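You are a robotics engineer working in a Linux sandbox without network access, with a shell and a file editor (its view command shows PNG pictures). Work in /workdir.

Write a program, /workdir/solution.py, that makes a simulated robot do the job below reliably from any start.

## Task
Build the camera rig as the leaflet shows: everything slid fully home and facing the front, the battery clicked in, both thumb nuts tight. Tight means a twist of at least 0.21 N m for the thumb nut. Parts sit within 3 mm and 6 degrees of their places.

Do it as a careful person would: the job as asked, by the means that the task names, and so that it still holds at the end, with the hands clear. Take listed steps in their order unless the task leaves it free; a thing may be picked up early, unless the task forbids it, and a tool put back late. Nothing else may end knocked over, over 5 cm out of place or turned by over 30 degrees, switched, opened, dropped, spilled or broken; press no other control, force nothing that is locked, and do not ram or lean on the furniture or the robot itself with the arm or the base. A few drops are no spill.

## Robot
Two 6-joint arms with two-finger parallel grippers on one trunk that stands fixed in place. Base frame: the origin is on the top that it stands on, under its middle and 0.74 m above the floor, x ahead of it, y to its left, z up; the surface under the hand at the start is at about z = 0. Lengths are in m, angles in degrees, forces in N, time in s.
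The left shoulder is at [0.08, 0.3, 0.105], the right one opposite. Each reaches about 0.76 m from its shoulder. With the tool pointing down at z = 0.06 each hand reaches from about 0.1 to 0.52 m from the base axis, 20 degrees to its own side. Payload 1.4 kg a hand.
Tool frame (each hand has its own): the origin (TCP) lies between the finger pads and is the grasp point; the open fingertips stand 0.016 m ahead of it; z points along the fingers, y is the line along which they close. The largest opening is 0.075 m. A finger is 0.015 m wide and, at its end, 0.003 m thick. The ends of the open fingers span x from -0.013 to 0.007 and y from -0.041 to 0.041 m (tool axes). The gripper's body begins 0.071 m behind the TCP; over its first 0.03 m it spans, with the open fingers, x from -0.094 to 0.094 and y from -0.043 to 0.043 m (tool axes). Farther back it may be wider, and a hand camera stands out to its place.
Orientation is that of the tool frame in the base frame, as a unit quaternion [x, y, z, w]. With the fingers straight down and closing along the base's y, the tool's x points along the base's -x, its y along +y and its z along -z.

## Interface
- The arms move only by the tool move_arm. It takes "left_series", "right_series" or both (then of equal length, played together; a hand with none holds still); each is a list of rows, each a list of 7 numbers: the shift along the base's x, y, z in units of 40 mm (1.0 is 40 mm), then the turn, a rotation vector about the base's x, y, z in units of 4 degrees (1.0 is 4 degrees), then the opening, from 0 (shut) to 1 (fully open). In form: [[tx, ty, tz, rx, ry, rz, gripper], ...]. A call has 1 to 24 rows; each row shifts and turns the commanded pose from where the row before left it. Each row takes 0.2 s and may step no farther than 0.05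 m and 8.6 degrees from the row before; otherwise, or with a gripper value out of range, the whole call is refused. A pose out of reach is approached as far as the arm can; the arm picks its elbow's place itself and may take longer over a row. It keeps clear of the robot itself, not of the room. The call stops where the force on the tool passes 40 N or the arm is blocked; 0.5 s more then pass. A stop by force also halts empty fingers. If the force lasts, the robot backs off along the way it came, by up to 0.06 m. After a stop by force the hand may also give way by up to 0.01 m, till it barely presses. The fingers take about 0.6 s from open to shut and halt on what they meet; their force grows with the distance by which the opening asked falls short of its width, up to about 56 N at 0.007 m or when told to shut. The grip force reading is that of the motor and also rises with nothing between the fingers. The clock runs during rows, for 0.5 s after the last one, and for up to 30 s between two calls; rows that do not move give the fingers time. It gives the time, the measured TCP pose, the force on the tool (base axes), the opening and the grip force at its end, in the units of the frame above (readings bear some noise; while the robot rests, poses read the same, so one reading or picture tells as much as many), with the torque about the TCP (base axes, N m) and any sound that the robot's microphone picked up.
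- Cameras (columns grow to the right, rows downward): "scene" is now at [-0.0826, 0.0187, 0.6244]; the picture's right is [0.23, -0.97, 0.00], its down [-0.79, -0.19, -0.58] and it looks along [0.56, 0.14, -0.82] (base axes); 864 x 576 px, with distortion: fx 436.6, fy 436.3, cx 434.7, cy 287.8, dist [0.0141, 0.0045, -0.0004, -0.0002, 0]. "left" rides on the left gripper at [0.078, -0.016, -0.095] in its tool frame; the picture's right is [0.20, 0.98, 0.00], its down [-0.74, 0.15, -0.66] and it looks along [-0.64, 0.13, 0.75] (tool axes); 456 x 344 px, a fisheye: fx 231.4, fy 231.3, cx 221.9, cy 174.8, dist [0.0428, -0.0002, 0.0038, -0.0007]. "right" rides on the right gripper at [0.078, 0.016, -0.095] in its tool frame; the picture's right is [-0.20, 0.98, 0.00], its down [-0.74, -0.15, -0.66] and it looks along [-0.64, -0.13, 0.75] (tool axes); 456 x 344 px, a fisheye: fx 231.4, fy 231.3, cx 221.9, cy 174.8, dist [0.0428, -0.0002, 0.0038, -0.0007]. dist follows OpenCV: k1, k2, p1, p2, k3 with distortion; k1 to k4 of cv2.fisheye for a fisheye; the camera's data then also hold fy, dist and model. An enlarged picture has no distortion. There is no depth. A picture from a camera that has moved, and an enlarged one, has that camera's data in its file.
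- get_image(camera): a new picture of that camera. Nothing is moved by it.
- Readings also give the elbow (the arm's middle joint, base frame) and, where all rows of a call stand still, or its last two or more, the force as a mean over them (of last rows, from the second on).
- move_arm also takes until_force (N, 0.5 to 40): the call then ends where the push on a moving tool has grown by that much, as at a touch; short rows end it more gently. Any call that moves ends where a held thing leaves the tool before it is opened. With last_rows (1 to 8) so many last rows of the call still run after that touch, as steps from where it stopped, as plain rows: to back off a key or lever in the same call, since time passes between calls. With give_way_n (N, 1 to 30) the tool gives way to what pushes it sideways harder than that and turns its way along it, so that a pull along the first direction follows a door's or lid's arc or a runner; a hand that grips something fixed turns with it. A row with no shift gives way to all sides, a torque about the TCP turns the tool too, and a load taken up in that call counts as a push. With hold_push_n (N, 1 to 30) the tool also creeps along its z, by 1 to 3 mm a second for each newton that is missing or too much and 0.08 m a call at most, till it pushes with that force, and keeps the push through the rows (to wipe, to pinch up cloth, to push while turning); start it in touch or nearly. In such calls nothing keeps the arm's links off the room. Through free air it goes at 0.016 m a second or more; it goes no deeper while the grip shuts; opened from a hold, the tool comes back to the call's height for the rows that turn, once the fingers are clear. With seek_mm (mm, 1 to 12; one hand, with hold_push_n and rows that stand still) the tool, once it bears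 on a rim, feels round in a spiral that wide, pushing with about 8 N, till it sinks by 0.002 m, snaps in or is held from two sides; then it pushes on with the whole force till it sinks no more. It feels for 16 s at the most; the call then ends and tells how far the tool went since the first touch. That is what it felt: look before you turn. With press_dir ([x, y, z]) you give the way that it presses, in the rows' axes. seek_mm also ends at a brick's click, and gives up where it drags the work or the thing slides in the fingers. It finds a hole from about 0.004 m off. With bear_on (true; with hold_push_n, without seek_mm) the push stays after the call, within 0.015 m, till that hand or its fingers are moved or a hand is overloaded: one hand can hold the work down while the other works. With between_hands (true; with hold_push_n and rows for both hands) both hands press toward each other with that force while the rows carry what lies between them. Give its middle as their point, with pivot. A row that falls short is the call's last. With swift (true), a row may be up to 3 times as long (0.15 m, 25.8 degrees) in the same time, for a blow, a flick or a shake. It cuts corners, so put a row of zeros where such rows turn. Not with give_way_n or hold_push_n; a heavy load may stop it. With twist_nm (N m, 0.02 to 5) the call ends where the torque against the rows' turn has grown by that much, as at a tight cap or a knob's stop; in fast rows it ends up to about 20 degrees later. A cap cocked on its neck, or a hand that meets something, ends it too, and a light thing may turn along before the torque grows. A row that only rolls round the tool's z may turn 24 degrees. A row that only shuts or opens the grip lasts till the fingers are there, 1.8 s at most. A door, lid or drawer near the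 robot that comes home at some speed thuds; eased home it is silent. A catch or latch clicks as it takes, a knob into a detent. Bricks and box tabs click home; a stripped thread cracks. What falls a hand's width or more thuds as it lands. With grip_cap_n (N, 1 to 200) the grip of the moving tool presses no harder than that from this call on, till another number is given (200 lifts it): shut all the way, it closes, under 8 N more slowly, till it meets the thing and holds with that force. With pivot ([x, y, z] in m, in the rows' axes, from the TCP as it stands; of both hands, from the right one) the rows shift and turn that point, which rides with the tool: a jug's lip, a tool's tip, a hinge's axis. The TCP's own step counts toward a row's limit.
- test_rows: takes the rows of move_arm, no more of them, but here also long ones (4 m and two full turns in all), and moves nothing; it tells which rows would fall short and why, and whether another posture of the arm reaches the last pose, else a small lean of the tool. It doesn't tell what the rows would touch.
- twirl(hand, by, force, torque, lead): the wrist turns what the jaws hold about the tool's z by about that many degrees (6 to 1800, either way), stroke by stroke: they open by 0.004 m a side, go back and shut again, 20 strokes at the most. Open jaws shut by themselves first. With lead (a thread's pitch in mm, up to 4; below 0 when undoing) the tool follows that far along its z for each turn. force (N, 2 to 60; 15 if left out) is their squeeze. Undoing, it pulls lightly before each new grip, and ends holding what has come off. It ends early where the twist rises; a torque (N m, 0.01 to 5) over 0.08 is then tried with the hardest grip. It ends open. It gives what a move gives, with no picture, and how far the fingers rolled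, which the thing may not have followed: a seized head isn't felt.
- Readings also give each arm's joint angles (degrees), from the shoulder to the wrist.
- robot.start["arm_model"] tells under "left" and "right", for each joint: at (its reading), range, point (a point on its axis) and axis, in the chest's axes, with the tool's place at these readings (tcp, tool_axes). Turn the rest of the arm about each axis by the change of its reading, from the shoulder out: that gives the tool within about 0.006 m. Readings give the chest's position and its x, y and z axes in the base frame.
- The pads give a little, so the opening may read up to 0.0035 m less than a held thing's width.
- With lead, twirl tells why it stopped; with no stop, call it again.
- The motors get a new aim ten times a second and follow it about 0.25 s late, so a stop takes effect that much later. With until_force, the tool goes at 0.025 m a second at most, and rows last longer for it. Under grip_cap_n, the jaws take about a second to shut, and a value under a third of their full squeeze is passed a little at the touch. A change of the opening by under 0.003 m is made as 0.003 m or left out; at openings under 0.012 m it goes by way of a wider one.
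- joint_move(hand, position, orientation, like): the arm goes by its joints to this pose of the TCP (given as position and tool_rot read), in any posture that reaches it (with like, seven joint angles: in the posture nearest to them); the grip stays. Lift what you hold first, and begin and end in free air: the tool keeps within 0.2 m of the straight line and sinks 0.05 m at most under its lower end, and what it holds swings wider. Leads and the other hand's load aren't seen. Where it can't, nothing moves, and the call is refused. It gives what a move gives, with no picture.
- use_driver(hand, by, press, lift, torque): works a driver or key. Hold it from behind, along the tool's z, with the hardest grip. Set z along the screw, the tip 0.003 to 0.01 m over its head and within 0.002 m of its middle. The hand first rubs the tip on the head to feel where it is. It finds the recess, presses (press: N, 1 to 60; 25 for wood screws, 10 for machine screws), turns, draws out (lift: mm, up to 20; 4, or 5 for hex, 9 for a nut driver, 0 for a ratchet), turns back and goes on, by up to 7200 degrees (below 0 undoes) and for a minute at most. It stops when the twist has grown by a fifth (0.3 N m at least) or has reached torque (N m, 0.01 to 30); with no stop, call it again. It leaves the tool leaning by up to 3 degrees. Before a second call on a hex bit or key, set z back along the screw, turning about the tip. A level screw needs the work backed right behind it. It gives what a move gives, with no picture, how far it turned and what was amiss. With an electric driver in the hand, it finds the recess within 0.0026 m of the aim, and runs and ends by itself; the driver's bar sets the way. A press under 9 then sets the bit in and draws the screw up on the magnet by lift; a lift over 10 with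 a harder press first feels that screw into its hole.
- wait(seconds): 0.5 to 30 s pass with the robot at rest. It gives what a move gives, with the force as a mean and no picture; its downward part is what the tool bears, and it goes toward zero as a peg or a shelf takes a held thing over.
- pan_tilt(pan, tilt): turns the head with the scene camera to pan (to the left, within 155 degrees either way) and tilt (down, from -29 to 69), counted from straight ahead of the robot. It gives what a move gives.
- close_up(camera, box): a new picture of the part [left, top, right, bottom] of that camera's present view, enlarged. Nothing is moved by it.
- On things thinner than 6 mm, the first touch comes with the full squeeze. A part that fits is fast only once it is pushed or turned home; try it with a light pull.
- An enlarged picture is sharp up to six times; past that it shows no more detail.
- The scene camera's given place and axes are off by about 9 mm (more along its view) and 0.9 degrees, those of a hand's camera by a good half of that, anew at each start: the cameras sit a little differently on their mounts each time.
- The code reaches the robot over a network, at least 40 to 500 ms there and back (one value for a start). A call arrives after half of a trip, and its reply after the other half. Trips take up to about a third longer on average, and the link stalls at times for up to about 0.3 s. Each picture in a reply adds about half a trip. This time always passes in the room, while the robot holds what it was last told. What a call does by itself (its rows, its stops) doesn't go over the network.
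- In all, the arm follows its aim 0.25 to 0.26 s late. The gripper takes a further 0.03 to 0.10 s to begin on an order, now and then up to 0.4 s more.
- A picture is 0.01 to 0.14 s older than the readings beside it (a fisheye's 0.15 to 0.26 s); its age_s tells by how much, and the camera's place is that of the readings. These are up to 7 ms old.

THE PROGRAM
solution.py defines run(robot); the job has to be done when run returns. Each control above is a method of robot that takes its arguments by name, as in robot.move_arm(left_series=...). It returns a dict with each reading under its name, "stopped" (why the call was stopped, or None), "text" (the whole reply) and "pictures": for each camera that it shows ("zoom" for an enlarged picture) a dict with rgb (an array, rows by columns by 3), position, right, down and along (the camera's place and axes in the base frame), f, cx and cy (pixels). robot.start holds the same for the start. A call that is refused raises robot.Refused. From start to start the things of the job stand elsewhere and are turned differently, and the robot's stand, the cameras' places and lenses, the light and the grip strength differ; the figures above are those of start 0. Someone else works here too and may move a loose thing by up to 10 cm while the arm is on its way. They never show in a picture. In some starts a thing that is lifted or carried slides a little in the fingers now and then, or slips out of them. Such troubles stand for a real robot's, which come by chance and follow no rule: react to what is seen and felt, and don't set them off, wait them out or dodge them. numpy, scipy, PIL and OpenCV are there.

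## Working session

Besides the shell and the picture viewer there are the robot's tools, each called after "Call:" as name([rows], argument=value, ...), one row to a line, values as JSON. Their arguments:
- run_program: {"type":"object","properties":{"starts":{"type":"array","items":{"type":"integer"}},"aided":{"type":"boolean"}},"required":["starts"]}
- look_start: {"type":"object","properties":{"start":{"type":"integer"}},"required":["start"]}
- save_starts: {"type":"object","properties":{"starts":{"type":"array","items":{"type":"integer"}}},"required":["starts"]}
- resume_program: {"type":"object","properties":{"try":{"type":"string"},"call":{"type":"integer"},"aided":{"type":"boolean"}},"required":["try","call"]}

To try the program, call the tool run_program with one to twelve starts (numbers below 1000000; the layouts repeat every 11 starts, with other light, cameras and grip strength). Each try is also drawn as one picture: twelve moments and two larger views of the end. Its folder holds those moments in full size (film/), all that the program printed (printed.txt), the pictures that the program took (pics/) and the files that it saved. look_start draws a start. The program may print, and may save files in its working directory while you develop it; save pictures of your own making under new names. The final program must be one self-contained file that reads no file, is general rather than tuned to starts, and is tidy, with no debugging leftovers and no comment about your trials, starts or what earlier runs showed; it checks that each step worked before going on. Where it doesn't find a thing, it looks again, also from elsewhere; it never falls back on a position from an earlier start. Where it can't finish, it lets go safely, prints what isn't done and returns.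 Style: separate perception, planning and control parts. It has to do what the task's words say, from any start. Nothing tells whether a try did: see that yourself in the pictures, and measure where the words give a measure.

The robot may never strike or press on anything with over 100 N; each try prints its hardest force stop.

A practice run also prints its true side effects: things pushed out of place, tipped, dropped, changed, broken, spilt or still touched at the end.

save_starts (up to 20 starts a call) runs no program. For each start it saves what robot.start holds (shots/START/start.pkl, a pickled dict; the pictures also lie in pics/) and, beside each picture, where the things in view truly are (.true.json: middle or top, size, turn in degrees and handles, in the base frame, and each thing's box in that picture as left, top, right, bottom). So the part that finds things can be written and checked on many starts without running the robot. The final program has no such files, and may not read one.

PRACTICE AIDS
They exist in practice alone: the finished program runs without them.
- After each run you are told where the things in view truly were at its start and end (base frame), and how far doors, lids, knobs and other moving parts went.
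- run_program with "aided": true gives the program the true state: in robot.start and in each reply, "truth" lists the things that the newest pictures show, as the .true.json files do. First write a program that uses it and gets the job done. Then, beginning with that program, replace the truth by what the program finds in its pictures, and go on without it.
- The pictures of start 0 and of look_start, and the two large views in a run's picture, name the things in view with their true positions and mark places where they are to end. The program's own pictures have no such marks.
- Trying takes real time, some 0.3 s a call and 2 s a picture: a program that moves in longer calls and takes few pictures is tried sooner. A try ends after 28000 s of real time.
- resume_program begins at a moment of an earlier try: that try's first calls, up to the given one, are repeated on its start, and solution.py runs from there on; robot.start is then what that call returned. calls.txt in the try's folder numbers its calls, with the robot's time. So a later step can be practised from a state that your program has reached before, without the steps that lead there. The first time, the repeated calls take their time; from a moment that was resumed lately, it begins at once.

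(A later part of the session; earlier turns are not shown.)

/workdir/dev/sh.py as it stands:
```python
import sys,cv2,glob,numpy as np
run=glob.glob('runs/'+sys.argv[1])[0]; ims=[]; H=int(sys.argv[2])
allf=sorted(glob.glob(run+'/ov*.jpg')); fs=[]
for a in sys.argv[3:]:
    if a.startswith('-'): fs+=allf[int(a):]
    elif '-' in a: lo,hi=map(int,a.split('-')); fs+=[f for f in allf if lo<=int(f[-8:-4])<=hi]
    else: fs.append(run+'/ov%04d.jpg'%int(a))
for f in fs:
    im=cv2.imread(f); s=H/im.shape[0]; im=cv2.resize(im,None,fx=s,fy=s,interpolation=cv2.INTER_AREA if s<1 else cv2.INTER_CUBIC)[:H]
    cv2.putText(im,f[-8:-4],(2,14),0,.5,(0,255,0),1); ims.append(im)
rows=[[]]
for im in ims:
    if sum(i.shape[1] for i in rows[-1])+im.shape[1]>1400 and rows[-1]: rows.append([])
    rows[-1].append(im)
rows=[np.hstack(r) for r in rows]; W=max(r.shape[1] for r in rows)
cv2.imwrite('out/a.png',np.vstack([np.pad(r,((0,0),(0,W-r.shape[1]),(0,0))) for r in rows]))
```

View /workdir/out/a.png

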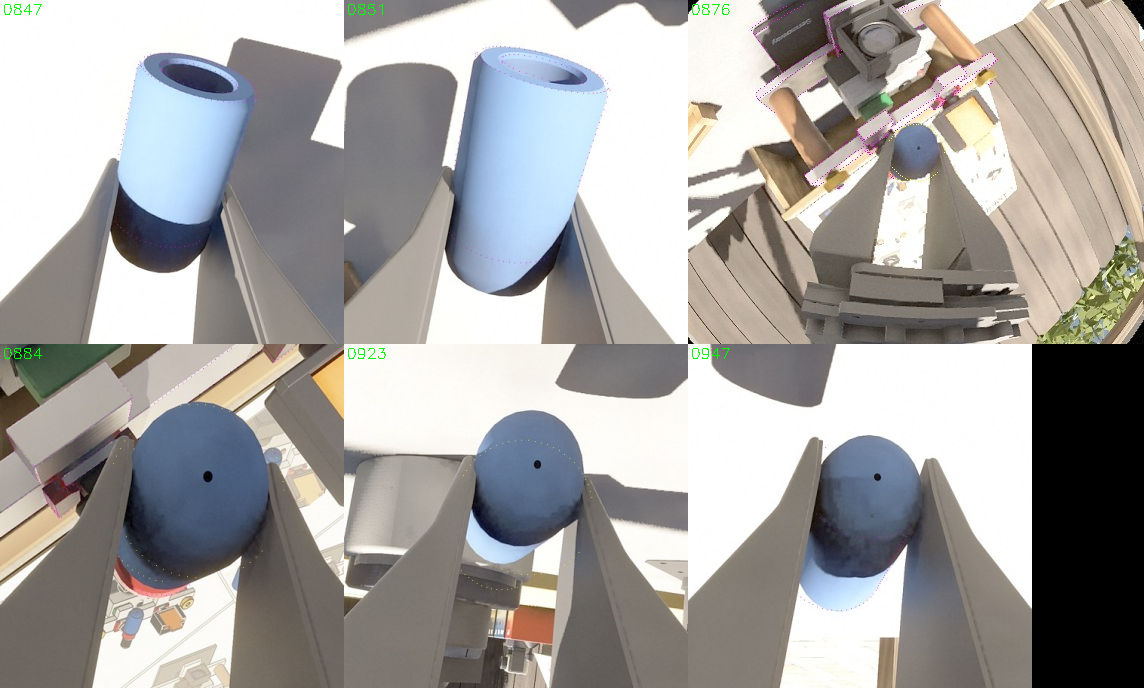

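```bash
cd /workdir && cat src/b_solids.py src/d_vision.py
```

```text
# =====================================================================================
# Solids: the shapes that the parts are modelled from
# =====================================================================================

class Block:
    """The convex hull of some corners (mm), with a colour and rounded edges."""

    def __init__(self, corners, colour, bevel=0.4, drawn=True):
        self.corners = np.asarray(corners, float) * MM
        self.colour, self.bevel, self.drawn = colour, bevel * MM, drawn
        planes = ConvexHull(self.corners).equations
        self.planes = planes[np.unique(planes.round(5) + 0.0, axis=0, return_index=True)[1]]

    def distance(self, points):
        return (points @ self.planes[:, :3].T + self.planes[:, 3]).max(-1)

    def edges(self, step):
        """Points on the edges with their tangents and the normals of both faces."""
        on = np.abs(self.corners @ self.planes[:, :3].T + self.planes[:, 3]) < 1e-6
        for a, b in itertools.combinations(range(len(self.planes)), 2):
            ends = self.corners[on[:, a] & on[:, b]]
            if len(ends) < 2 or self.planes[a, :3] @ self.planes[b, :3] > 0.95:
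                continue
            tangent = unit(np.cross(self.planes[a, :3], self.planes[b, :3]))
            first, last = ends[np.argmin(ends @ tangent)], ends[np.argmax(ends @ tangent)]
            count = max(1, int(np.linalg.norm(last - first) / step + 0.01))
            points = first + ((np.arange(count) + 0.5) / count)[:, None] * (last - first)
            yield points, tangent, self.planes[a, :3], self.planes[b, :3]

    def faces(self, step):
        spans = [np.arange(a, b + step, step) for a, b in zip(self.corners.min(0), self.corners.max(0))]
        grid = np.stack(np.meshgrid(*spans), -1).reshape(-1, 3)
        for plane in self.planes:
            height = grid @ plane[:3] + plane[3]
            points = (grid - height[:, None] * plane[:3])[np.abs(height) < 0.55 * step]
            yield points[self.distance(points) < 1e-6]


class Drum:
    """A cylinder or tube (mm) between two points on its axis."""

    def __init__(self, start, end, radius, colour, bore=0.0, bevel=0.4, drawn=True):
        self.start, self.end = np.asarray(start, float) * MM, np.asarray(end, float) * MM
        self.radius, self.bore, self.bevel = radius * MM, bore * MM, bevel * MM
        self.colour, self.drawn = colour, drawn
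        self.axis, self.length = unit(self.end - self.start), np.linalg.norm(self.end - self.start)
        self.u = unit(np.cross(self.axis, X if abs(self.axis[0]) < 0.9 else Y))
        self.v = np.cross(self.axis, self.u)
        ring = self.ring(12)[0] * self.radius * 1.03
        self.corners = np.vstack([self.start + ring, self.end + ring])

    def ring(self, count):
        angle = (np.arange(count)[:, None] + 0.5) * 2 * math.pi / count
        return np.cos(angle) * self.u + np.sin(angle) * self.v, np.cos(angle) * self.v - np.sin(angle) * self.u

    def distance(self, points):
        along = (points - self.start) @ self.axis
        radial = np.linalg.norm(points - self.start - along[..., None] * self.axis, axis=-1)
        beyond, aside = np.maximum(-along, along - self.length), radial - self.radius
        return np.where((beyond > 0) & (aside > 0), np.hypot(beyond, aside), np.maximum(beyond, aside))

    def edges(self, step):
        for radius, outward in ((self.radius, 1), (self.bore, -1)):
            if radius > 0:
                normals, tangents = self.ring(max(10, int(2 * math.pi * radius / step)))
                yield self.start + radius * normals, tangents, outward * normals, -self.axis
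                yield self.end + radius * normals, tangents, outward * normals, self.axis

    def faces(self, step):
        for along in np.arange(step, self.length, step):
            yield self.start + along * self.axis + self.radius * self.ring(int(7 * self.radius / step) + 3)[0]
        for radius, end in itertools.product(np.arange(self.bore, self.radius, step), (self.start, self.end)):
            yield end + radius * self.ring(int(7 * radius / step) + 1)[0]

    def flanks(self, eye, step):
        """Points on the two straight outlines that the drum shows to an eye, and their normals."""
        toward = eye - self.start
        toward = toward - (toward @ self.axis) * self.axis
        share = self.radius / np.linalg.norm(toward)
        if share >= 1:
            return np.zeros((0, 3)), np.zeros((0, 3))
        toward = unit(toward)
        sides = share * toward + np.outer([-1, 1], math.sqrt(1 - share ** 2) * np.cross(self.axis, toward))
        count = max(1, int(self.length / step + 0.01))
        line = self.start + ((np.arange(count) + 0.5) / count * self.length)[:, None] * self.axis
        normals = np.repeat(sides, count, 0)
        return np.tile(line, (2, 1)) + self.radius * normals, normals

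    def cast(self, eye, rays):
        """Distances to the first hits of rays from one eye, and the normals there."""
        o = eye - self.start
        oa, ra = o @ self.axis, rays @ self.axis
        op, rp = o - oa * self.axis, rays - ra[:, None] * self.axis
        a, b = (rp * rp).sum(1) + 1e-12, rp @ op
        ra = np.where(np.abs(ra) < 1e-9, 1e-9, ra)
        ends = np.stack([-oa / ra, (self.length - oa) / ra])

        def crossing(radius):
            square = b * b - a * (op @ op - radius ** 2)
            root = np.sqrt(np.maximum(square, 0))
            return np.where(square > 0, (-b - root) / a, np.inf), (-b + root) / a

        enter, leave = crossing(self.radius)
        on_end = ends.min(0) > enter
        t, leave = np.maximum(enter, ends.min(0)), np.minimum(leave, ends.max(0))
        sign = np.ones(len(rays))
        if self.bore > 0:
            hole_in, hole_out = crossing(self.bore)
            inside = (t > hole_in) & (t < hole_out)
            t, on_end, sign = np.where(inside, hole_out, t), on_end & ~inside, np.where(inside, -1, 1)
        hit = (t < leave) & (t > 0)
        radial = sign[:, None] * unit(op + np.where(hit, t, 0)[:, None] * rp)
        return np.where(hit, t, np.inf), np.where(on_end[:, None], -np.sign(ra)[:, None] * self.axis, radial)


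def box(x, y, z, colour, bevel=0.4, drawn=True):
    """A block from its spans in mm; a single number stands for plus and minus that much."""
    spans = [(-s, s) if np.isscalar(s) else s for s in (x, y, z)]
    return Block(list(itertools.product(*spans)), colour, bevel, drawn)


def slab(outline, z, colour, bevel=0.4, drawn=True):
    """An upright prism on a convex outline."""
    return Block([(x, y, h) for x, y in outline for h in z], colour, bevel, drawn)


class Model:
    """A rigid thing made of solids."""

    STEP = 1.5 * MM

    def __init__(self, solids):
        self.blocks = [s for s in solids if isinstance(s, Block)]
        self.drums = [s for s in solids if isinstance(s, Drum)]
        self.solids = self.blocks + self.drums
        self.colours = np.array([s.colour for s in self.solids], float)
        self.corners = np.vstack([s.corners for s in self.solids])
        self.low, self.high = self.corners.min(0), self.corners.max(0)
        self.centre = (self.low + self.high) / 2
        self.radius = np.linalg.norm(self.corners - self.centre, axis=1).max()
        self.planes = np.zeros((max([len(b.planes) for b in self.blocks] + [1]), len(self.blocks), 4), np.float32)
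        for i, block in enumerate(self.blocks):
            self.planes[:, i] = np.resize(block.planes, (len(self.planes), 4))
        self._creases, self._skins = None, {}

    def distance(self, points):
        """A lower bound of the distance of points from the model; negative inside."""
        found = [drum.distance(points) for drum in self.drums]
        if self.blocks:
            heights = self.planes[..., :3] @ points.T.astype(np.float32) + self.planes[..., 3:]
            found.append(heights.max(0).min(0))
        return np.maximum(np.min(found, axis=0), self.box_distance(points))

    def box_distance(self, points):
        outside = np.abs(points - self.centre) - (self.high - self.low) / 2
        return np.linalg.norm(np.maximum(outside, 0), axis=-1) + np.minimum(outside.max(-1), 0)

    def skin(self, step):
        """Points all over the surface, about a step apart, in compact groups of 16."""
        if step not in self._skins:
            points = np.vstack([block.corners for block in self.blocks]
                               + [edge[0] for solid in self.solids for edge in solid.edges(step)]
                               + [face for solid in self.solids for face in solid.faces(step)])
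            points = points[self.distance(points) > -0.1 * MM]
            todo, groups = [points[np.unique(np.floor(points / (0.8 * step)), axis=0, return_index=True)[1]]], []
            while todo:
                group = todo.pop()
                if len(group) <= 16:
                    groups.append(np.resize(group, (16, 3)))
                else:
                    order = np.argsort(group[:, np.ptp(group, axis=0).argmax()])
                    todo += np.split(group[order], [16 * ((len(group) + 15) // 32)])
            self._skins[step] = np.array(groups)
        return self._skins[step]

    def creases(self):
        if self._creases is None:
            rows = [np.zeros((0, 13))]
            for solid in self.solids:
                for points, *vectors in solid.edges(self.STEP) if solid.drawn else ():
                    rows.append(np.hstack([points] + [np.broadcast_to(v, points.shape) for v in vectors]
                                          + [np.full((len(points), 1), solid.bevel)]))
            self._creases = np.vstack(rows)
        return self._creases

    def outline(self, eye):
        """Points where an eye may see an edge: on the sharp shape, on the rounded one, and their tangents."""
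        rows = self.creases()
        points, tangents, one, two, bevel = rows[:, :3], rows[:, 3:6], rows[:, 6:9], rows[:, 9:12], rows[:, 12:]
        sight = eye - points
        sees_one, sees_two = (sight * one).sum(1) > 0, (sight * two).sum(1) > 0
        middle = unit(one + two)
        grazing = unit(np.cross(tangents, sight))
        grazing *= np.sign((grazing * middle).sum(1))[:, None]
        core = points - bevel * middle / np.maximum((middle * one).sum(1), 0.5)[:, None]
        rounded = core + bevel * np.where((sees_one & sees_two)[:, None], middle, grazing)
        keep = sees_one | sees_two
        found = [(points[keep], rounded[keep], tangents[keep])]
        for drum in self.drums:
            if drum.drawn:
                flank = drum.flanks(eye, self.STEP)[0]
                found.append((flank, flank, np.broadcast_to(drum.axis, flank.shape)))
        return [np.vstack(column) for column in zip(*found)]

    def cast(self, eye, rays):
        """First hits of rays from one eye: distances, normals and the solids' numbers."""
        t, normals, which = np.full(len(rays), np.inf), np.zeros((len(rays), 3)), np.zeros(len(rays), int)
        toward = self.centre - eye
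        near = np.flatnonzero(toward @ toward - np.maximum(rays @ toward, 0) ** 2 < self.radius ** 2)
        if not len(near):
            return t, normals, which
        rays, every = rays[near], np.arange(len(near))
        if self.blocks:
            slope = self.planes[..., :3] @ rays.T.astype(np.float32)
            slope[np.abs(slope) < 1e-9] = 1e-9
            cross = -(self.planes[..., :3] @ eye + self.planes[..., 3]).astype(np.float32)[..., None] / slope
            entering = np.where(slope < 0, cross, -np.inf)
            enter, leave = entering.max(0), np.where(slope > 0, cross, np.inf).min(0)
            enter[(enter >= leave) | (enter <= 0)] = np.inf
            block = enter.argmin(0)
            t[near], which[near] = enter[block, every], block
            normals[near] = self.planes[entering[:, block, every].argmax(0), block, :3]
        for i, drum in enumerate(self.drums):
            toward = (drum.start + drum.end) / 2 - eye
            close = toward @ toward - (rays @ toward) ** 2 < drum.radius ** 2 + drum.length ** 2 / 4
            if close.any():
                hit, normal = drum.cast(eye, rays[close])
                first = hit < t[near[close]] + 1e-5
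                index = near[close][first & np.isfinite(hit)]
                first &= np.isfinite(hit)
                t[index], normals[index], which[index] = hit[first], normal[first], len(self.blocks) + i
        return t, normals, which


# =====================================================================================
# Perception: fitting models to the edges in pictures
# =====================================================================================

class View:
    """A picture with its lens and with the camera's place as the robot gives it."""

    def __init__(self, picture, camera):
        self.camera, self.rgb = camera, np.asarray(picture["rgb"])
        axes = np.array([picture["right"], picture["down"], picture["along"]], float).T
        self.given = pose(picture["position"], Rotation.from_matrix(axes).as_matrix())
        self.f = float(picture["f"])
        self.scale = np.array([self.f, picture.get("fy", self.f)], float)
        self.centre = np.array([picture["cx"], picture["cy"]], float)
        self.lens, self.dist = picture.get("model"), picture.get("dist")
        self.size = np.array(self.rgb.shape[1::-1])
        self._levels = []

    def project(self, points):
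        """Pixels of points given in the camera's own axes."""
        z = points[..., 2:]
        if self.lens == "fisheye":
            radius = np.linalg.norm(points[..., :2], axis=-1, keepdims=True) + 1e-12
            angle = np.minimum(np.arctan2(radius, z), 1.5)
            flat = points[..., :2] / radius * angle * np.polyval([*self.dist[::-1], 1], angle ** 2)
        else:
            flat = points[..., :2] / np.maximum(z, 1e-3)
            if self.lens is not None:
                k1, k2, p1, p2, k3 = self.dist
                square = (flat ** 2).sum(-1, keepdims=True)
                skew = 2 * flat * (flat @ [p2, p1])[..., None] + square * [p2, p1]
                flat = flat * np.polyval([k3, k2, k1, 1], square) + skew
        return flat * self.scale + self.centre

    def shows(self, pixels, border=2.0):
        inside = ((pixels > border) & (pixels < self.size - 1 - border)).all(-1)
        if self.lens == "fisheye":
            inside &= np.linalg.norm(pixels - self.centre, axis=-1) < 1.08 * self.f - border
        return inside

    def level(self, n):
        """The picture's log colours, halved n times."""
        if not self._levels:
            self._levels.append(np.log(cv2.GaussianBlur(self.rgb.astype(np.float32), (0, 0), 0.7) + DARK_FLOOR))
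        while len(self._levels) <= n:
            self._levels.append(cv2.pyrDown(self._levels[-1]))
        return self._levels[n]

    def sample(self, pixels, n=0):
        """Log colours at pixels (..., 2) of the full picture."""
        at = (pixels / 2 ** n).astype(np.float32).reshape(len(pixels), -1, 2)
        found = cv2.remap(self.level(n), at, None, cv2.INTER_LINEAR, borderMode=cv2.BORDER_REPLICATE)
        return found.reshape(pixels.shape[:-1] + (3,))


DARK_FLOOR = 12.0


def trace(models, poses, eye, rays):
    """What rays from an eye hit first: distances, normals, log colours and the models' numbers."""
    t = np.where(rays[:, 2] < -1e-3, -(eye[2] + 0.3 * MM) / np.minimum(rays[:, 2], -1e-3), np.inf)
    normals, which = np.tile(Z, (len(rays), 1)), np.full(len(rays), -1)
    colours = np.where(t[:, None] < 1.2, np.array(TABLE_COLOUR, float), np.nan)
    for i, (model, T) in enumerate(zip(models, poses)):
        hit, normal, solid = model.cast((eye - T[:3, 3]) @ T[:3, :3], rays @ T[:3, :3])
        first = hit < t
        t[first], which[first] = hit[first], i
        normals[first], colours[first] = normal[first] @ T[:3, :3].T, model.colours[solid[first]]
    return t, normals, np.log(colours + DARK_FLOOR), which


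def unhidden(screens, eye, points):
    """Whether nothing of some placed models stands between an eye and points."""
    return trace(*zip(*screens), eye, unit(points - eye))[0] > np.linalg.norm(points - eye, axis=1) - 2 * MM


class Edges:
    """The edge points of some models that one view should show."""

    def __init__(self, view, camera, models, poses, wanted, spacing, limit=260):
        eye, to_camera = camera[:3, 3], inv(camera)
        found = [(np.zeros((0, 3)),) * 3 + (np.zeros(0, int), np.zeros(0))]
        for i in wanted:
            T = poses[i]
            sharp, points, tangents = models[i].outline(apply(inv(T), eye))
            sharp, points, tangents = apply(T, sharp), apply(T, points), tangents @ T[:3, :3].T
            local = apply(to_camera, points)
            pixels = view.project(local)
            length = np.linalg.norm(view.project(local + Model.STEP * tangents @ camera[:3, :3]) - pixels, axis=1)
            length *= view.shows(pixels, 4) & (local[:, 2] > 0.02)
            gap = max(spacing, length.sum() / (2 * limit))
            keep = np.flatnonzero(np.diff(np.floor(np.cumsum(np.minimum(length / gap, 1))), prepend=0) > 0)
            found.append((sharp[keep], points[keep], tangents[keep], np.full(len(keep), i),
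                          Model.STEP * np.maximum(1, gap / length[keep])))
        sharp, points, tangents, body, span = [np.concatenate(column) for column in zip(*found)]
        distance = np.linalg.norm(sharp - eye, axis=1)
        rays = unit(sharp - eye)
        across = unit(np.cross(rays, tangents))
        offset = across * (0.25 * MM / distance[:, None])
        t, normals, colours, which = [a.reshape((2, len(rays)) + a.shape[1:]) for a in
                                      trace(models, poses, eye, unit(np.vstack([rays + offset, rays - offset])))]
        slack = 0.5 * MM + 0.6 * MM / np.maximum(np.abs((normals * rays).sum(-1)), 0.06)
        step = colours[0] - colours[1]
        bend = (normals[0] * normals[1]).sum(1) < 0.9
        jump = np.minimum(t.max(0), 9) - np.minimum(t.min(0), 9) > 2 * MM + slack.max(0)
        paint = np.nan_to_num(np.abs(step).max(1), nan=1) > 0.2
        keep = ((t > distance - slack).all(0) & ((which == body) & (t < distance + slack)).any(0)
                & (bend | jump | paint))
        self.view, self.points, self.body, self.span = view, points[keep], body[keep], span[keep]
        self.step, self.distance, across = np.nan_to_num(step[keep]), distance[keep], across[keep]
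        self.plain = (~paint & ~bend)[keep]
        local = apply(to_camera, self.points)
        self.pixels = view.project(local)
        slopes = np.stack([view.project(local + 1e-5 * axis) - self.pixels for axis in camera[:3, :3]], 2) / 1e-5
        along = unit((slopes @ tangents[keep, :, None])[..., 0])
        self.normals = along[:, ::-1] * [1, -1]
        self.normals *= np.sign((self.normals * (slopes @ across[..., None])[..., 0]).sum(1))[:, None]
        self.gradient = (self.normals[:, None] @ slopes)[:, 0]

    def peaks(self, level, reach, count=5):
        """The picture's edges across each point: their offsets in pixels and how well they suit it (0 to 1)."""
        size = 2 ** level
        offsets = np.arange(-reach - 2, reach + 3) * size
        along = self.normals[:, ::-1] * [1, -1]
        pixels = (self.pixels[:, None, None] + offsets[:, None, None] * self.normals[:, None, None]
                  + (np.arange(-2, 3) * 1.3 * size)[:, None] * along[:, None, None])
        colours = self.view.sample(pixels, level)
        slope = colours[:, 2:] - colours[:, :-2]
        mean = slope.mean(2)
        light = mean.mean(2)
        expected_light = self.step.mean(1, keepdims=True)
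        expected_hue = self.step - expected_light
        wrong_way = (np.abs(expected_light) > 0.7) & (light * expected_light < 0)
        grey = np.abs(light) * np.where(wrong_way, 0.15, 1.0)
        hue = np.maximum(((mean - light[..., None]) * unit(expected_hue)[:, None]).sum(2), 0)
        coloured = np.linalg.norm(expected_hue, axis=1, keepdims=True) > 0.3
        strength = np.where(coloured, 0.8 * hue + 0.03 * grey, grey)
        skew = np.abs((colours[:, 1:-1, 3:] - colours[:, 1:-1, :2]).mean((2, 3))) * 0.5
        before, here, after = strength[:, :-2], strength[:, 1:-1], strength[:, 2:]
        weight = here ** 2 / (here ** 2 + 0.03 ** 2 + (1.5 * skew[:, 1:-1]) ** 2)
        weight *= 0.6 + 0.4 * here / (here + 0.15)
        weight *= (here > before) & (here >= after) & self.view.shows(pixels[:, 2:-2, 2], size)
        between = np.clip(0.5 * (before - after) / np.minimum(before - 2 * here + after, -1e-9), -0.5, 0.5)
        best = np.argsort(-weight, axis=1)[:, :count]
        return (np.take_along_axis(offsets[2:-2] + between * size, best, 1),
                np.take_along_axis(weight, best, 1))


class Fit:
    """Finds the unknowns that make models lie on the edges of pictures.

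    place(x) gives the cameras' poses and the bodies' poses; x has a normal prior.
    Only the wanted bodies are fitted, the others just hide them.
    """

    def __init__(self, views, models, wanted, place, covariance, start=None):
        self.views, self.models, self.wanted, self.place = views, models, list(wanted), place
        self.prior = np.linalg.inv(covariance)
        self.x = np.zeros(len(covariance)) if start is None else np.array(start, float)
        self.covariance = covariance
        self.random = np.random.default_rng(0)
        self.support, self.length, self.score = {}, {}, 0.0

    def motions(self):
        """Poses of cameras and bodies, and their twists per unknown."""
        cameras, poses = self.place(self.x)
        frames = np.array([*cameras, *poses])
        twists = np.zeros((len(frames), 6, len(self.x)))
        back = np.linalg.inv(frames)
        for k in range(len(self.x)):
            moved = self.place(self.x + 1e-6 * np.eye(len(self.x))[k])
            change = (np.array([*moved[0], *moved[1]]) - frames) @ back / 1e-6
            twists[:, :, k] = change[:, [0, 1, 2, 2, 0, 1], [3, 3, 3, 1, 2, 0]]
        return cameras, poses, twists[:len(cameras)], twists[len(cameras):]

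    def measure(self, spread, spacing):
        """Edge candidates for all model points, searched as far as the covariance `spread` lets them stray."""
        cameras, poses, camera_twists, body_twists = self.motions()
        rows = []
        for view, camera, camera_twist in zip(self.views, cameras, camera_twists):
            edges = Edges(view, camera, self.models, poses, self.wanted, spacing)
            if not len(edges.points):
                continue
            lever = np.hstack([edges.gradient, np.cross(edges.points, edges.gradient)])
            slopes = (lever[:, None] @ (body_twists[edges.body] - camera_twist))[:, 0]
            stray = 2.5 * np.percentile(np.sqrt(((slopes @ spread) * slopes).sum(1)), 85) + 3
            level = int(np.clip(np.ceil(np.log2(stray / 22)), 0, 3))
            offsets, weights = edges.peaks(level, int(min(stray / 2 ** level, 30)) + 1, 6)
            per_metre = np.linalg.norm(edges.gradient, axis=1)
            noise = np.hypot(0.8 * 2 ** level, 0.25 * MM * per_metre)
            worth = np.minimum(edges.span / (6 * MM), 1) * np.where(edges.plain, 0.4, 1.0)
            rows.append((slopes / noise[:, None], offsets / noise[:, None], weights, worth, edges.body, edges.span))
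        return [np.concatenate(column) for column in zip(*rows)] if rows else None

    def search(self, slopes, offsets, weights, worth, spread):
        """The best step within the spread, by sifting random steps."""
        pick = self.random.permutation(len(slopes))[:350]
        share = worth[pick] * worth.sum() / worth[pick].sum()
        slopes, half = slopes[pick].astype(np.float32), 80
        grid = np.arange(-half, half + 1) / 2
        row = (np.arange(len(pick)) * len(grid) + half)[None]
        root = np.linalg.cholesky(spread + 1e-14 * np.eye(len(spread)))
        steps = self.random.normal(size=(2500, len(spread))) @ root.T * 1.1
        for width, stride in ((2.2, 0.45), (1.8, 0.3), (1.5, 0.2), (1.3, 0.12), (1.1, 0.07), (1.0, 0.04)):
            table = (weights[pick, :, None] * np.exp(-0.5 * ((grid - offsets[pick, :, None]) / width) ** 2)).max(1)
            table = (np.log(0.25 + table) * share[:, None]).astype(np.float32).ravel()
            index = np.clip(np.rint(2 * steps.astype(np.float32) @ slopes.T), -half, half).astype(np.int32)
            total = self.x + steps
            value = table[index + row].sum(1) - 0.5 * ((total @ self.prior) * total).sum(1)
            best = steps[np.argsort(-value)[:40]]
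            fresh = self.random.normal(size=(800, len(spread))) @ root.T * stride * self.random.uniform(0.2, 1, (800, 1))
            mates = best[self.random.integers(0, 40, (2, 800))]
            fresh += (mates[0] - mates[1]) * self.random.uniform(0, 0.8, (800, 1))
            steps = np.vstack([best, np.tile(best, (20, 1)) + fresh])
        return best[0]

    def settle(self, step, slopes, offsets, weights, worth, body, span):
        for width in (2.0, 1.6, 1.3, 1.1, 1.0, 1.0, 1.0):
            near = weights * np.exp(-0.5 * ((offsets - (slopes @ step)[:, None]) / width) ** 2)
            trust = near / (near.sum(1, keepdims=True) + 0.25) * worth[:, None]
            information = slopes.T @ (slopes * trust.sum(1)[:, None]) + self.prior
            step = np.linalg.solve(information, slopes.T @ (trust * offsets).sum(1) - self.prior @ self.x)
        self.x, self.covariance = self.x + step, np.linalg.inv(information)
        match = near.max(1)
        for i in self.wanted:
            mine = body == i
            self.length[i] = span[mine].sum()
            self.support[i] = (match * worth)[mine].sum() / (worth[mine].sum() + 1e-9)
        self.score = (np.log(0.25 + match) * worth).sum() / worth.sum() - math.log(0.25)

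    def run(self, spread=None, searches=2, spacing=5.0):
        spread = self.covariance if spread is None else spread
        for round_ in range(searches + 2):
            found = self.measure(spread, spacing)
            if found is None:
                self.support, self.length = {i: 0.0 for i in self.wanted}, {i: 0.0 for i in self.wanted}
                break
            step = self.search(*found[:4], spread) if round_ < searches else np.zeros(len(self.x))
            self.settle(step, *found)
            narrowed = spread / 9 + self.covariance
            spread = narrowed if round_ + 1 < searches else 2 * self.covariance
        return self
```

```bash
cd /workdir && cat src/f_world.py && sed -n 1,140p src/h_grasps.py
```

```text
# =====================================================================================
# Perception: the arms, the cameras and the things, kept up to date by looking
# =====================================================================================

WIDEST = 0.075
NOWHERE = shift(z=-2)
INVENTORY = ("stand", "easel", "holder", "filter", "camera", "battery", "hood", "grip", "grip", "bar", "nut", "nut",
             "light", "microphone", "windshield")


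def tool_reading(reply, hand):
    return pose(reply[hand + "_position"], Rotation.from_quat(reply[hand + "_tool_rot"]).as_matrix())


class Camera(Frame):
    """A camera on its mount; `wide` is a full picture of it, which tells its lens."""

    def __init__(self, belief, name, parent, local, deviations, wide):
        super().__init__(belief, parent, local, deviations)
        self.name, self.wide = name, wide

    def pixels(self, points):
        return self.wide.project(apply(inv(self.pose()), points))

    def sees(self, point, border=10):
        return apply(inv(self.pose()), point)[2] > 0.03 and bool(self.wide.shows(self.pixels(point), border))

    def window(self, centre, radius):
        """The box in the full picture round a ball, or None if that takes about the whole picture."""
        size = self.wide.size
        pixels = self.pixels(centre + radius * np.vstack([self.pose()[:3, :2].T, -self.pose()[:3, :2].T]))
        shape = size / size[1] if self.name == "scene" else np.ones(2)
        half = max((np.ptp(pixels, axis=0) / shape).max(), size[1] / 7) * shape / 2
        if half[1] > 0.42 * size[1]:
            return None
        middle = np.clip((pixels.min(0) + pixels.max(0)) / 2, half + 1, size - half - 1)
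        return [int(round(v)) for v in (*(middle - half), *(middle + half))]


class Arm:
    """What is known of one arm. Its readings place the TCP best in the middle of its field, pointing down."""

    ZEROED_AT = np.array([0, 25, 75, 80, 0, 0]) * DEG

    def __init__(self, belief, hand, start):
        self.hand, self.kinematics = hand, Kinematics(hand, start["arm_model"][hand])
        reading = tool_reading(start, hand)
        self.q, self.width, self.load = self.kinematics.solve(reading)[0], start[hand + "_gripper_width"], None
        self.links = Links(belief, self.kinematics, self.ZEROED_AT)
        self.tool = Slack(belief, self.links)
        self.tool.expect(None, self.kinematics.tool(self.ZEROED_AT), spread_of(2.5, 90))
        self.links.read(self.q)
        wide = View(start["pictures"][hand], hand)
        self.camera = Camera(belief, hand, self.tool, inv(reading) @ wide.given, spread_of(np.array([4, 4, 7]), 0.35), wide)

    def read(self, reply):
        q = self.kinematics.measure(reply[self.hand + "_joint angles"], tool_reading(reply, self.hand))
        self.tool.fade(stride(self.q, q))
        self.links.read(q)
        self.q, self.width = q, reply[self.hand + "_gripper_width"]

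    def true_tool(self, q):
        """Where the tool truly is at these readings."""
        return self.links.footing() @ self.kinematics.tool(q + self.links.bends(q)) @ self.tool.local

    def posture_for(self, T, rough=False):
        """The readings at which the tool truly has this pose, and their room to the joints' ends."""
        q, room = self.kinematics.solve(inv(self.links.footing()) @ T @ inv(self.tool.local))
        q = q - (self.links.errors[:6] if rough else self.links.bends(q))
        return q, np.minimum(room, np.minimum(q - self.kinematics.low, self.kinematics.high - q).min(-1))

    def tool_for(self, T):
        """The tool's pose that gives the load this pose."""
        return T @ inv(self.load.local)

    def folded(self, swing=110):
        """The posture in which the arm is drawn in, swung so many degrees to its own side."""
        return np.array([-self.kinematics.sign * swing, -25, 100, 75, 0, 0]) * DEG

    def hand_pieces(self, width):
        """Fingers and palm in the tool's axes."""
        return [(finger, shift(y=side * width / 2)) for side, finger in zip(SIDES, FINGERS)] + [(PALMS[self.hand], np.eye(4))]

    def link_piece(self, q):
        rods = [Drum(a / MM, b / MM, radius / MM, WHITE, drawn=False)
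                for (a, b), radius in zip(self.kinematics.limbs(q), Kinematics.LIMB_RADII)]
        return Model(rods), inv(self.kinematics.tool(q))

    def fingers(self):
        return self.hand_pieces(self.width)[:2]

    def pieces(self):
        return self.hand_pieces(self.width) + [self.link_piece(self.q)]


class Sighting:
    """How well a frame's models fit one picture, and what that tells of its pose."""

    def __init__(self, world, view, camera, frame, pieces, leeway=0.0):
        self.camera, self.seen = camera, frame.pose_in(camera)
        belief, eye = world.belief, camera.pose()
        corners = np.vstack([apply(local, model.corners) for model, local in pieces])
        centre, radius = corners.mean(0), np.linalg.norm(np.ptp(corners, axis=0)) / 2
        self.floor, self.leeway = scatter(spread_of(0.3, 0.3 * MM / radius / DEG), pose(centre)), leeway
        slopes = frame.slopes(camera)
        prior = slopes @ belief.covariance @ slopes.T + self.floor + leeway
        follow = belief.covariance @ slopes.T @ np.linalg.inv(prior)
        stray = 2.5 * math.sqrt(np.trace(prior[:3, :3]))
        others = [(other.pose(), other.slopes(None) @ follow, parts)
                  for other, parts in world.in_line(camera, frame, apply(frame.pose(), centre), radius + stray)]
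        eye_follows = camera.slopes(None) @ follow

        def place(x):
            moved = eye @ twist_pose(eye_follows @ x)
            own = moved @ self.seen @ twist_pose(x)
            poses = [own @ local for _, local in pieces]
            for T, follows, parts in others:
                T = T @ twist_pose(follows @ x)
                poses += [T @ local for _, local in parts]
            return [moved], poses

        models = [model for model, _ in pieces + [part for *_, parts in others for part in parts]]
        fit = Fit([view], models, range(len(pieces)), place, prior).run(searches=1 + (stray > 3 * MM) + (stray > 0.02))
        self.fit, self.score, self.length = fit, fit.score, sum(fit.length.values())
        self.shown = self.length > min(0.03, 1.5 * radius)
        self.good = self.shown and self.score > 0.5
        self.evidence = (self.score - 0.65) * self.length / (6 * MM)
        sharpness = np.linalg.inv(fit.covariance)
        self.information, self.pull = sharpness - fit.prior, sharpness @ fit.x

    def beats(self, other):
        """Whether this fit, which had more leeway, is clearly the better one."""
        return self.good and self.score > max(0.7, other.score + 0.06 + 0.008 / self.length) and self.length > 0.6 * other.length

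    def believe(self, frame):
        frame.belief.covariance[frame.slots, frame.slots] += self.leeway
        blur = np.linalg.inv(np.eye(6) + self.information @ self.floor)
        frame.belief.update(frame, self.camera, self.seen, blur @ self.information, blur @ self.pull)


class World:
    """Everything on the table."""

    def __init__(self, robot):
        self.robot, self.belief, self.setbacks = robot, Belief(), 0
        self.arms = [Arm(self.belief, hand, robot.start) for hand in HANDS]
        self.bodies = [Body(self.belief, kind, NOWHERE, np.zeros(6)) for kind in INVENTORY]
        self.on_table, self.mistakes = [arm.kinematics.base[:2] for arm in self.arms], []
        wide = View(robot.start["pictures"]["scene"], "scene")
        self.neck = Frame(self.belief, None, wide.given, spread_of(0.3, 0.04))
        self.scene = Camera(self.belief, "scene", self.neck, np.eye(4), spread_of(np.array([6, 6, 12]), 0.7), wide)
        self.plates = Body(self.belief, "plates", np.eye(4), spread_of(0.3, 0.03))

    @property
    def wall(self):
        """A plane just behind the easel, past which no arm goes."""
        easel = self.the("easel")
        T = easel.pose() if easel.was_seen() else flat_pose(0.8, 0, -math.pi / 2)
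        return np.append(-T[:3, 1], T[:3, 1] @ T[:3, 3] + 0.2)

    def the(self, kind):
        return next(body for body in self.bodies if body.kind == kind)

    def known(self):
        return [body for body in self.bodies if not body.astray]

    def missing(self):
        return [body for body in self.bodies if body.astray]

    def lose(self, body):
        """Marks a thing as missed, and forgets a place that was never borne out; the filter and its holder go together."""
        pair = self.the("filter"), self.the("holder")
        together = body in pair and not pair[0].tumbled and np.linalg.norm(pair[0].centre() - pair[1].centre()) < 0.04
        mistaken = (pair[1] if together else body).found_from is not None
        for missed in pair if together else [body]:
            missed.astray, missed.found_from = True, None
            if mistaken:
                self.mistakes.append((missed.kind, missed.centre()))
                missed.place(None, NOWHERE, np.zeros(6))

    def read(self, reply):
        for arm in self.arms:
            arm.read(reply)

    def loose(self):
        return [body for body in self.known() if body.kind in HANDLINGS and body.parent is None]

    def other(self, arm):
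        return next(other for other in self.arms if other is not arm)

    def things(self, without=()):
        return [(POLE, np.eye(4))] + [(body.model, body.pose()) for body in self.bodies if body not in without]

    def obstacles(self, arm, without=()):
        """Models and poses of all that an arm has to keep off."""
        other = self.other(arm)
        return self.things([arm.load, *without]) + [(model, other.tool.pose() @ local) for model, local in other.pieces()]

    def obstacles_when_parked(self, arm, without):
        """The same once the other arm is folded away."""
        other = self.other(arm)
        model, local = other.link_piece(other.folded())
        return self.things(without) + [(model, other.true_tool(other.folded()) @ local)]

    def family(self, body):
        """A thing and all that it is fitted on, from the stand up."""
        return (self.family(body.parent) if body.parent in self.bodies else []) + [body]

    def in_view(self, camera):
        """The frames, with their pieces, that a camera may show."""
        groups = [(body, body.pieces()) for body in self.known()]
        groups += [(self.plates, [(POLE, np.eye(4))])] * (camera is not self.scene)
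        return groups + [(arm.tool, arm.fingers() if camera is arm.camera else arm.pieces()) for arm in self.arms]

    def screens(self, camera, without=None):
        """Models and poses of all that may hide something from a camera."""
        return [(model, frame.pose() @ local) for frame, pieces in self.in_view(camera) if frame is not without
                for model, local in pieces]

    def in_line(self, camera, frame, centre, radius):
        """The frames, with their pieces, that a camera sees before or behind a ball."""
        eye = camera.pose()[:3, 3]

        def cone(point, size):
            return unit(point - eye), math.asin(min(1.0, size / np.linalg.norm(point - eye)))

        axis, angle = cone(centre, radius)
        for other, pieces in self.in_view(camera):
            cones = [cone(apply(other.pose() @ local, model.centre), model.radius) for model, local in pieces]
            near = [piece for piece, (way, width) in zip(pieces, cones)
                    if width > 1.5 or math.acos(np.clip(way @ axis, -1, 1)) < angle + width]
            if near and other is not frame:
                yield other, near

    def turn_head(self, pan, tilt):
        self.read(self.robot.pan_tilt(pan=float(np.clip(pan, -150, 150)), tilt=float(np.clip(tilt, -25, 68))))
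        self.scene.wide = self.picture(self.scene)
        self.neck.place(None, self.scene.wide.given, spread_of(0.3, 0.04))
        return self.scene.wide

    def face(self, point):
        way = point - self.scene.pose()[:3, 3]
        return self.turn_head(math.atan2(point[1], point[0]) / DEG, math.atan2(-way[2], math.hypot(*way[:2])) / DEG)

    def picture(self, camera, centre=None, radius=None):
        """A new picture: the full one, or a ball enlarged."""
        if camera is self.scene and centre is not None and not camera.sees(centre, 70):
            self.face(centre)
        window = None if centre is None else camera.window(centre, radius)
        if window is None:
            return View(self.robot.get_image(camera=camera.name)["pictures"][camera.name], camera.name)
        return View(self.robot.close_up(camera=camera.name, box=window)["pictures"]["zoom"], camera.name)

    def best_sighting(self, view, camera, body):
        """Fits a thing to a picture; where it does not fit well, it may have moved a little."""
        best = Sighting(self, view, camera, body, body.pieces())
        for factor, enough in ((1.0, 1.0 if body.grasp is None else 1.2), (6.0, 0.75)):
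            if best.shown and best.score < enough:
                wider = Sighting(self, view, camera, body, body.pieces(), factor * body.play())
                best = wider if wider.beats(best) else best
        return best

    def observe(self, view, camera, body):
        sighting = self.best_sighting(view, camera, body)
        if sighting.good:
            sighting.believe(body)
        return sighting

    def look(self, camera, bodies, centre=None, radius=None):
        """Takes one picture and refines these bodies by it, one after the other."""
        view = self.picture(camera, centre, radius)
        return {body: self.observe(view, camera, body) for body in bodies}

    def look_at(self, camera, body, along=()):
        stray = 2.5 * math.sqrt(np.linalg.eigvalsh(body.doubt(camera)[:3, :3])[-1])
        return self.look(camera, [body, *along], body.centre(), body.model.radius + stray + 8 * MM)[body]

    def find_mount(self, arm):
        """Learns where a hand's camera sits from the open fingers that it shows."""
        view = self.picture(arm.camera, apply(arm.tool.pose(), [-0.005, 0, 0]), 0.058)
        sighting = Sighting(self, view, arm.camera, arm.tool, arm.fingers())
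        if sighting.good:
            sighting.believe(arm.tool)
        return sighting.good


# =====================================================================================
# Planning: grasps, and the way from where a thing lies to where it belongs
# =====================================================================================

class Pinch(NamedTuple):
    """Two opposite spots of a thing (mm): their middle, their line and distance, and how far the tips pass them."""
    centre: tuple
    axis: np.ndarray
    width: float
    cost: float = 0.0
    over: float = 7.0

    def contact(self):
        """The middle of the pinch in the tool's axes."""
        return np.array([1.75 - 0.45 * self.over, 0, 16 - self.over]) * MM

    def opening(self):
        return min(WIDEST, (self.width + 24) * MM)

    def tool(self, angle, side, skew=np.eye(3)):
        y = side * self.axis
        z = rot(self.axis * angle * DEG) @ unit(np.cross(self.axis, Z if abs(self.axis[2]) < 0.9 else X))
        return pose(np.array(self.centre) * MM, skew @ np.column_stack([np.cross(y, z), y, z])) @ pose(-self.contact())


class Grasp(NamedTuple):
    """The tool's pose in a thing's axes. A skewed grasp does not meet the thing's faces squarely."""
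    tool: np.ndarray
    pinch: Pinch
    cost: float
    skewed: bool = False

    def pads(self):
        return self.tool @ pose(self.pinch.contact())

    def width(self):
        return self.pinch.width * MM

    def fills(self, opening):
        """Whether fingers that are shut to this opening have the thing between them."""
        return max(self.width() - 8 * MM, 0.3 * self.width()) < opening < self.width() + 5 * MM


def spins(axis, centre, count):
    centre = pose(np.array(centre) * MM)
    return np.array([centre @ turn(axis, 2 * math.pi * i / count) @ inv(centre) for i in range(count)])


def finger_points(opening, step=3 * MM):
    return np.vstack([finger.skin(step).reshape(-1, 3) + side * opening / 2 * Y for side, finger in zip(SIDES, FINGERS)])


class Handling:
    """How one kind of thing is taken: its mass, its squeeze, its symmetries, and how it may be put down."""

    def __init__(self, kind, mass, squeeze, pinches, symmetries=np.eye(4)[None], rests=(np.eye(3),)):
        self.kind, self.model, self.mass, self.squeeze = kind, MODELS[kind], mass, squeeze
        self.pinches, self.symmetries, self.rests = pinches, symmetries, rests
        self.round = unit(rotvec(symmetries[1, :3, :3])) if len(symmetries) > 2 else np.zeros(3)
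        self._square = None

    def clears(self, T, points, gap):
        points = apply(T, points)
        points = points[self.model.box_distance(points) < gap * MM]
        return not len(points) or self.model.distance(points).min() > gap * MM

    def admits(self, pinch):
        """A test whether only the pads touch the thing in a grasp, and nothing does on the way in."""
        closed, opened = finger_points((pinch.width + 3) * MM), finger_points(pinch.opening())
        opened = np.vstack([opened - back * Z for back in (0, 0.012, 0.025)])
        palms = np.vstack([palm.skin(14 * MM) for palm in PALMS.values()]).reshape(-1, 3)
        return lambda square, T: self.clears(square, closed, 0.7) and self.clears(T, opened, 2) and self.clears(T, palms, 6)

    def square_grasps(self):
        if self._square is None:
            self._square = []
            for pinch in self.pinches:
                admits, step = self.admits(pinch), 5 if len(self.pinches) == 1 else 10
                tools = [pinch.tool(angle, side) for angle in range(0, 360, step) for side in SIDES]
                self._square += [Grasp(T, pinch, pinch.cost) for T in tools if admits(T, T)]
        return self._square

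    def awkward_grasps(self, arms, T):
        """Skewed and in-between grasps that reach the thing at this pose."""
        found = []
        for pinch in self.pinches:
            admits, skews = self.admits(pinch), (0,) if self.round.any() else (0, -8, 8, -16, 16, -24, 24)
            choices = list(itertools.product(range(0, 360, 5), SIDES, skews))
            tools = np.array([pinch.tool(angle, side, rot(T[2, :3] * skew * DEG)) for angle, side, skew in choices])
            room = np.max([arm.posture_for(T @ self.symmetries[:, None] @ tools, True)[1].max(0) for arm in arms], axis=0)
            found += [Grasp(tool, pinch, pinch.cost + abs(skew) / 12, abs(skew) > 10)
                      for tool, (angle, side, skew), fits in zip(tools, choices, room > 2.5 * DEG)
                      if fits and admits(pinch.tool(angle, side), tool)]
        return found


LYING = rot(90 * DEG * X)
HANDLINGS = {handling.kind: handling for handling in (
    Handling("camera", 0.23, 56, [Pinch((0, -15, 39.5), X, 44.2, over=5), Pinch((0, -32, 39.5), X, 40, 0.8, 4),
                                 *[Pinch((side * 38, 16, 60), Y, 40, 1.0, 5) for side in SIDES]]),
    Handling("battery", 0.03, 40, [Pinch((0, 0, 37.5), X, 34, over=3), Pinch((0, 0, 37), Y, 16, 0.5, 4),
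                                   Pinch((0, 0, 21), X, 34, 0.3, 3)], spins(Z, (0, 0, 0), 2), (np.eye(3), LYING)),
    Handling("hood", 0.03, 40, [Pinch((0, 0, 25), X, 56), Pinch((0, 0, 38), X, 56, 0.4, 5), Pinch((0, 0, 12), X, 56, 0.4, 5),
                                Pinch((0, 0, 25), Z, 50, 0.2),
                                *[Pinch((side * 26, 0, 38), Y, 30, 1.0, 4) for side in SIDES]], spins(Y, (0, 0, 25), 2)),
    Handling("grip", 0.05, 56, [Pinch((0, 0, 48), X, 29, 0, 9), Pinch((0, 0, 65), X, 29, 0.1, 9),
                                Pinch((0, 0, 89), X, 29, 0.5, 6)], spins(Z, (0, 0, 0), 24)),
    Handling("bar", 0.15, 56, [Pinch((0, 11, 7.5), Y, 32, over=1.5),
                               *[Pinch((side * 45, -16, 7.5), X, 31, 0.3, 1.5) for side in SIDES]]),
    Handling("nut", 0.03, 56, [Pinch((0, 0, 11), X, 28.4, over=4)], spins(Z, (0, 0, 0), 24)),
    Handling("light", 0.06, 56, [Pinch((0, 0, 45), X, 58, 0.2), Pinch((0, 0, 30), X, 58), Pinch((0, 4.3, 52), Y, 18.3, 1.0),
                                 *[Pinch((side * 25, 0, 48), Y, 27, 1.0, 3) for side in SIDES]]),
    Handling("microphone", 0.05, 56, [Pinch((0, 6.4, 34), X, 27, over=6), Pinch((0, -15, 34), X, 18.2, 0.4, 6),
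                                      Pinch((0, 27, 34), X, 20.4, 0.6, 6), Pinch((0, -31, 34), X, 18.2, 0.8, 6)]),
    Handling("filter", 0.01, 30, [Pinch((0, 0, 54), X, 26, over=4), Pinch((0, 0, 53), Y, 4.2, 0.2, 3),
                                  *[Pinch((0, side * 0.9, 27), X, 50, 0.5, 1) for side in SIDES]],
             spins(Z, (0, 0, 0), 2), ()),
    Handling("windshield", 0.005, 3, [Pinch((0, -10, 15.5), X, 31.4, over=7)], spins(Y, (0, 0, 15.5), 24)))}


class Joint(NamedTuple):
    """Where a thing belongs on its host (mm), the way that it goes in, and how far from there it first meets it.

    Its tips have to find the host, it takes the forces (N), and the last stretch needs a latch pressed or a thread turned.
    """
    name: str
    kind: str
    host: str
    seat: tuple
    way: np.ndarray
    travel: float
    tips: tuple
    forces: tuple
    shoe: bool = False
    last_stretch: float = 0.0

    def at(self, short, above=0.0):
        """The thing's pose on its host when it is so far (m) short of its seat."""
```

```bash
cd /workdir && grep -n "see.*windshield" runs/046_start105/log.txt | cut -c1-90 | head -40; python3 dev/sh.py '046_start105' 460 852 878 924 970
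```

```text
73:64      see r windshield 1.13 75mm [-0.9 -0.9 0.6 0.2 0.1 1.0] 
101:78      see l windshield 0.99 290mm [-1.0 0.5 2.4 -0.6 0.1 0.2] 
510:540      see l windshield 0.90 197mm [-0.2 0.3 0.8 0.0 0.1 0.0] 
760:838      see l windshield 1.06 269mm [-0.2 2.2 0.1 -0.1 0.0 -0.2] 
763:840      see l windshield 1.02 286mm [-0.2 0.4 1.8 -0.8 0.1 -0.5] 
764:842      see l windshield 1.02 286mm [0.3 0.5 0.4 -0.7 0.0 -0.1] 
767:847      see l windshield 0.88 234mm [2.0 -2.9 -12.3 0.5 0.0 -1.6] WIDE
769:851      see l windshield 0.84 243mm [0.7 -0.6 -2.2 -3.0 0.0 0.4] WIDE
771:852      see s windshield 0.63 248mm [-2.3 -0.6 0.7 -0.7 0.1 0.1] 
772:859      see l windshield 0.94 287mm [-1.2 2.4 2.7 -0.8 -0.0 1.1] 
774:862      see l windshield 0.82 197mm [3.0 -0.1 0.6 0.0 -0.2 -0.5] 
776:864      see l windshield 1.00 196mm [-0.1 -3.2 -0.2 0.3 -0.0 0.2] 
777:866      see l windshield 1.00 132mm [-0.6 0.1 -0.1 0.1 -0.0 -0.0] 
780:872      see l windshield 0.55 87mm [-0.1 -0.5 0.1 -0.9 -0.0 0.3] 
782:875      see l windshield 0.54 87mm [-0.1 -0.1 0.3 -0.0 -0.0 0.7] 
787:876      see l windshield 0.37 86mm [0.0 0.1 0.1 -0.1 0.0 0.3]  BAD
791:877      see l windshield 0.53 87mm [-0.1 0.0 0.1 0.1 -0.0 0.5] 
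797:880      see l windshield 0.51 85mm [-0.1 0.0 0.1 0.2 -0.0 0.3] 
806:884      see l windshield 0.36 88mm [0.1 -0.1 -0.1 0.0 -0.0 -0.2]  BAD
812:893      see l windshield 0.36 88mm [0.0 0.0 -0.2 0.1 -0.0 -0.2]  BAD
815:898      see l windshield 0.39 88mm [-0.0 0.0 -0.2 0.0 -0.0 -0.3]  BAD
818:903      see l windshield 0.45 87mm [0.1 -0.2 -0.1 -0.0 -0.0 0.1]  BAD
819:904      see s windshield 0.51 240mm [1.2 1.1 -2.2 -0.1 -0.1 -0.2] 
821:905      see s windshield 0.51 242mm [0.1 0.2 -0.3 -0.0 -0.0 -0.0] 
822:912      see l windshield 1.02 161mm [0.2 -1.1 -0.5 -0.5 -0.0 -0.5] 
824:914      see l windshield 1.01 191mm [-0.0 0.5 -0.3 -0.5 -0.0 -0.2] 
827:916      see l windshield 1.09 195mm [-0.2 -0.6 0.7 0.4 0.0 0.1] 
828:918      see l windshield 1.10 193mm [-0.7 0.1 1.2 0.3 0.0 0.1] 
831:923      see l windshield 0.31 88mm [-0.2 0.3 -1.1 0.4 -0.0 -0.2]  BAD
832:924      see s windshield 0.32 230mm [1.9 -0.1 -0.2 0.1 0.0 -0.3]  BAD
835:928      see l windshield 0.42 80mm [0.0 -0.0 -1.5 -1.0 0.0 0.1]  BAD
836:929      see s windshield 0.78 112mm [2.3 2.0 3.2 3.0 0.1 -0.2] 
838:930      see s windshield 0.79 113mm [0.0 0.3 0.2 0.8 0.0 0.5] 
839:937      see l windshield 1.16 192mm [-0.4 0.3 0.6 0.3 -0.0 -0.5] 
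841:939      see l windshield 0.99 199mm [-1.8 0.4 -0.2 -0.0 -0.2 -0.3] 
843:941      see l windshield 1.07 195mm [-0.9 -0.8 -0.9 0.2 -0.0 0.1] 
844:943      see l windshield 1.16 193mm [-0.0 0.2 -0.0 -0.2 0.0 -0.1] 
847:947      see l windshield 0.77 95mm [-0.5 13.8 5.5 -8.0 0.1 1.2] WIDE
849:950      see l windshield 0.76 94mm [1.3 -2.6 0.9 -1.8 -0.1 0.5] WIDE
854:951      see l windshield 0.52 87mm [-0.6 1.0 -0.8 -0.2 0.0 0.2] 
```

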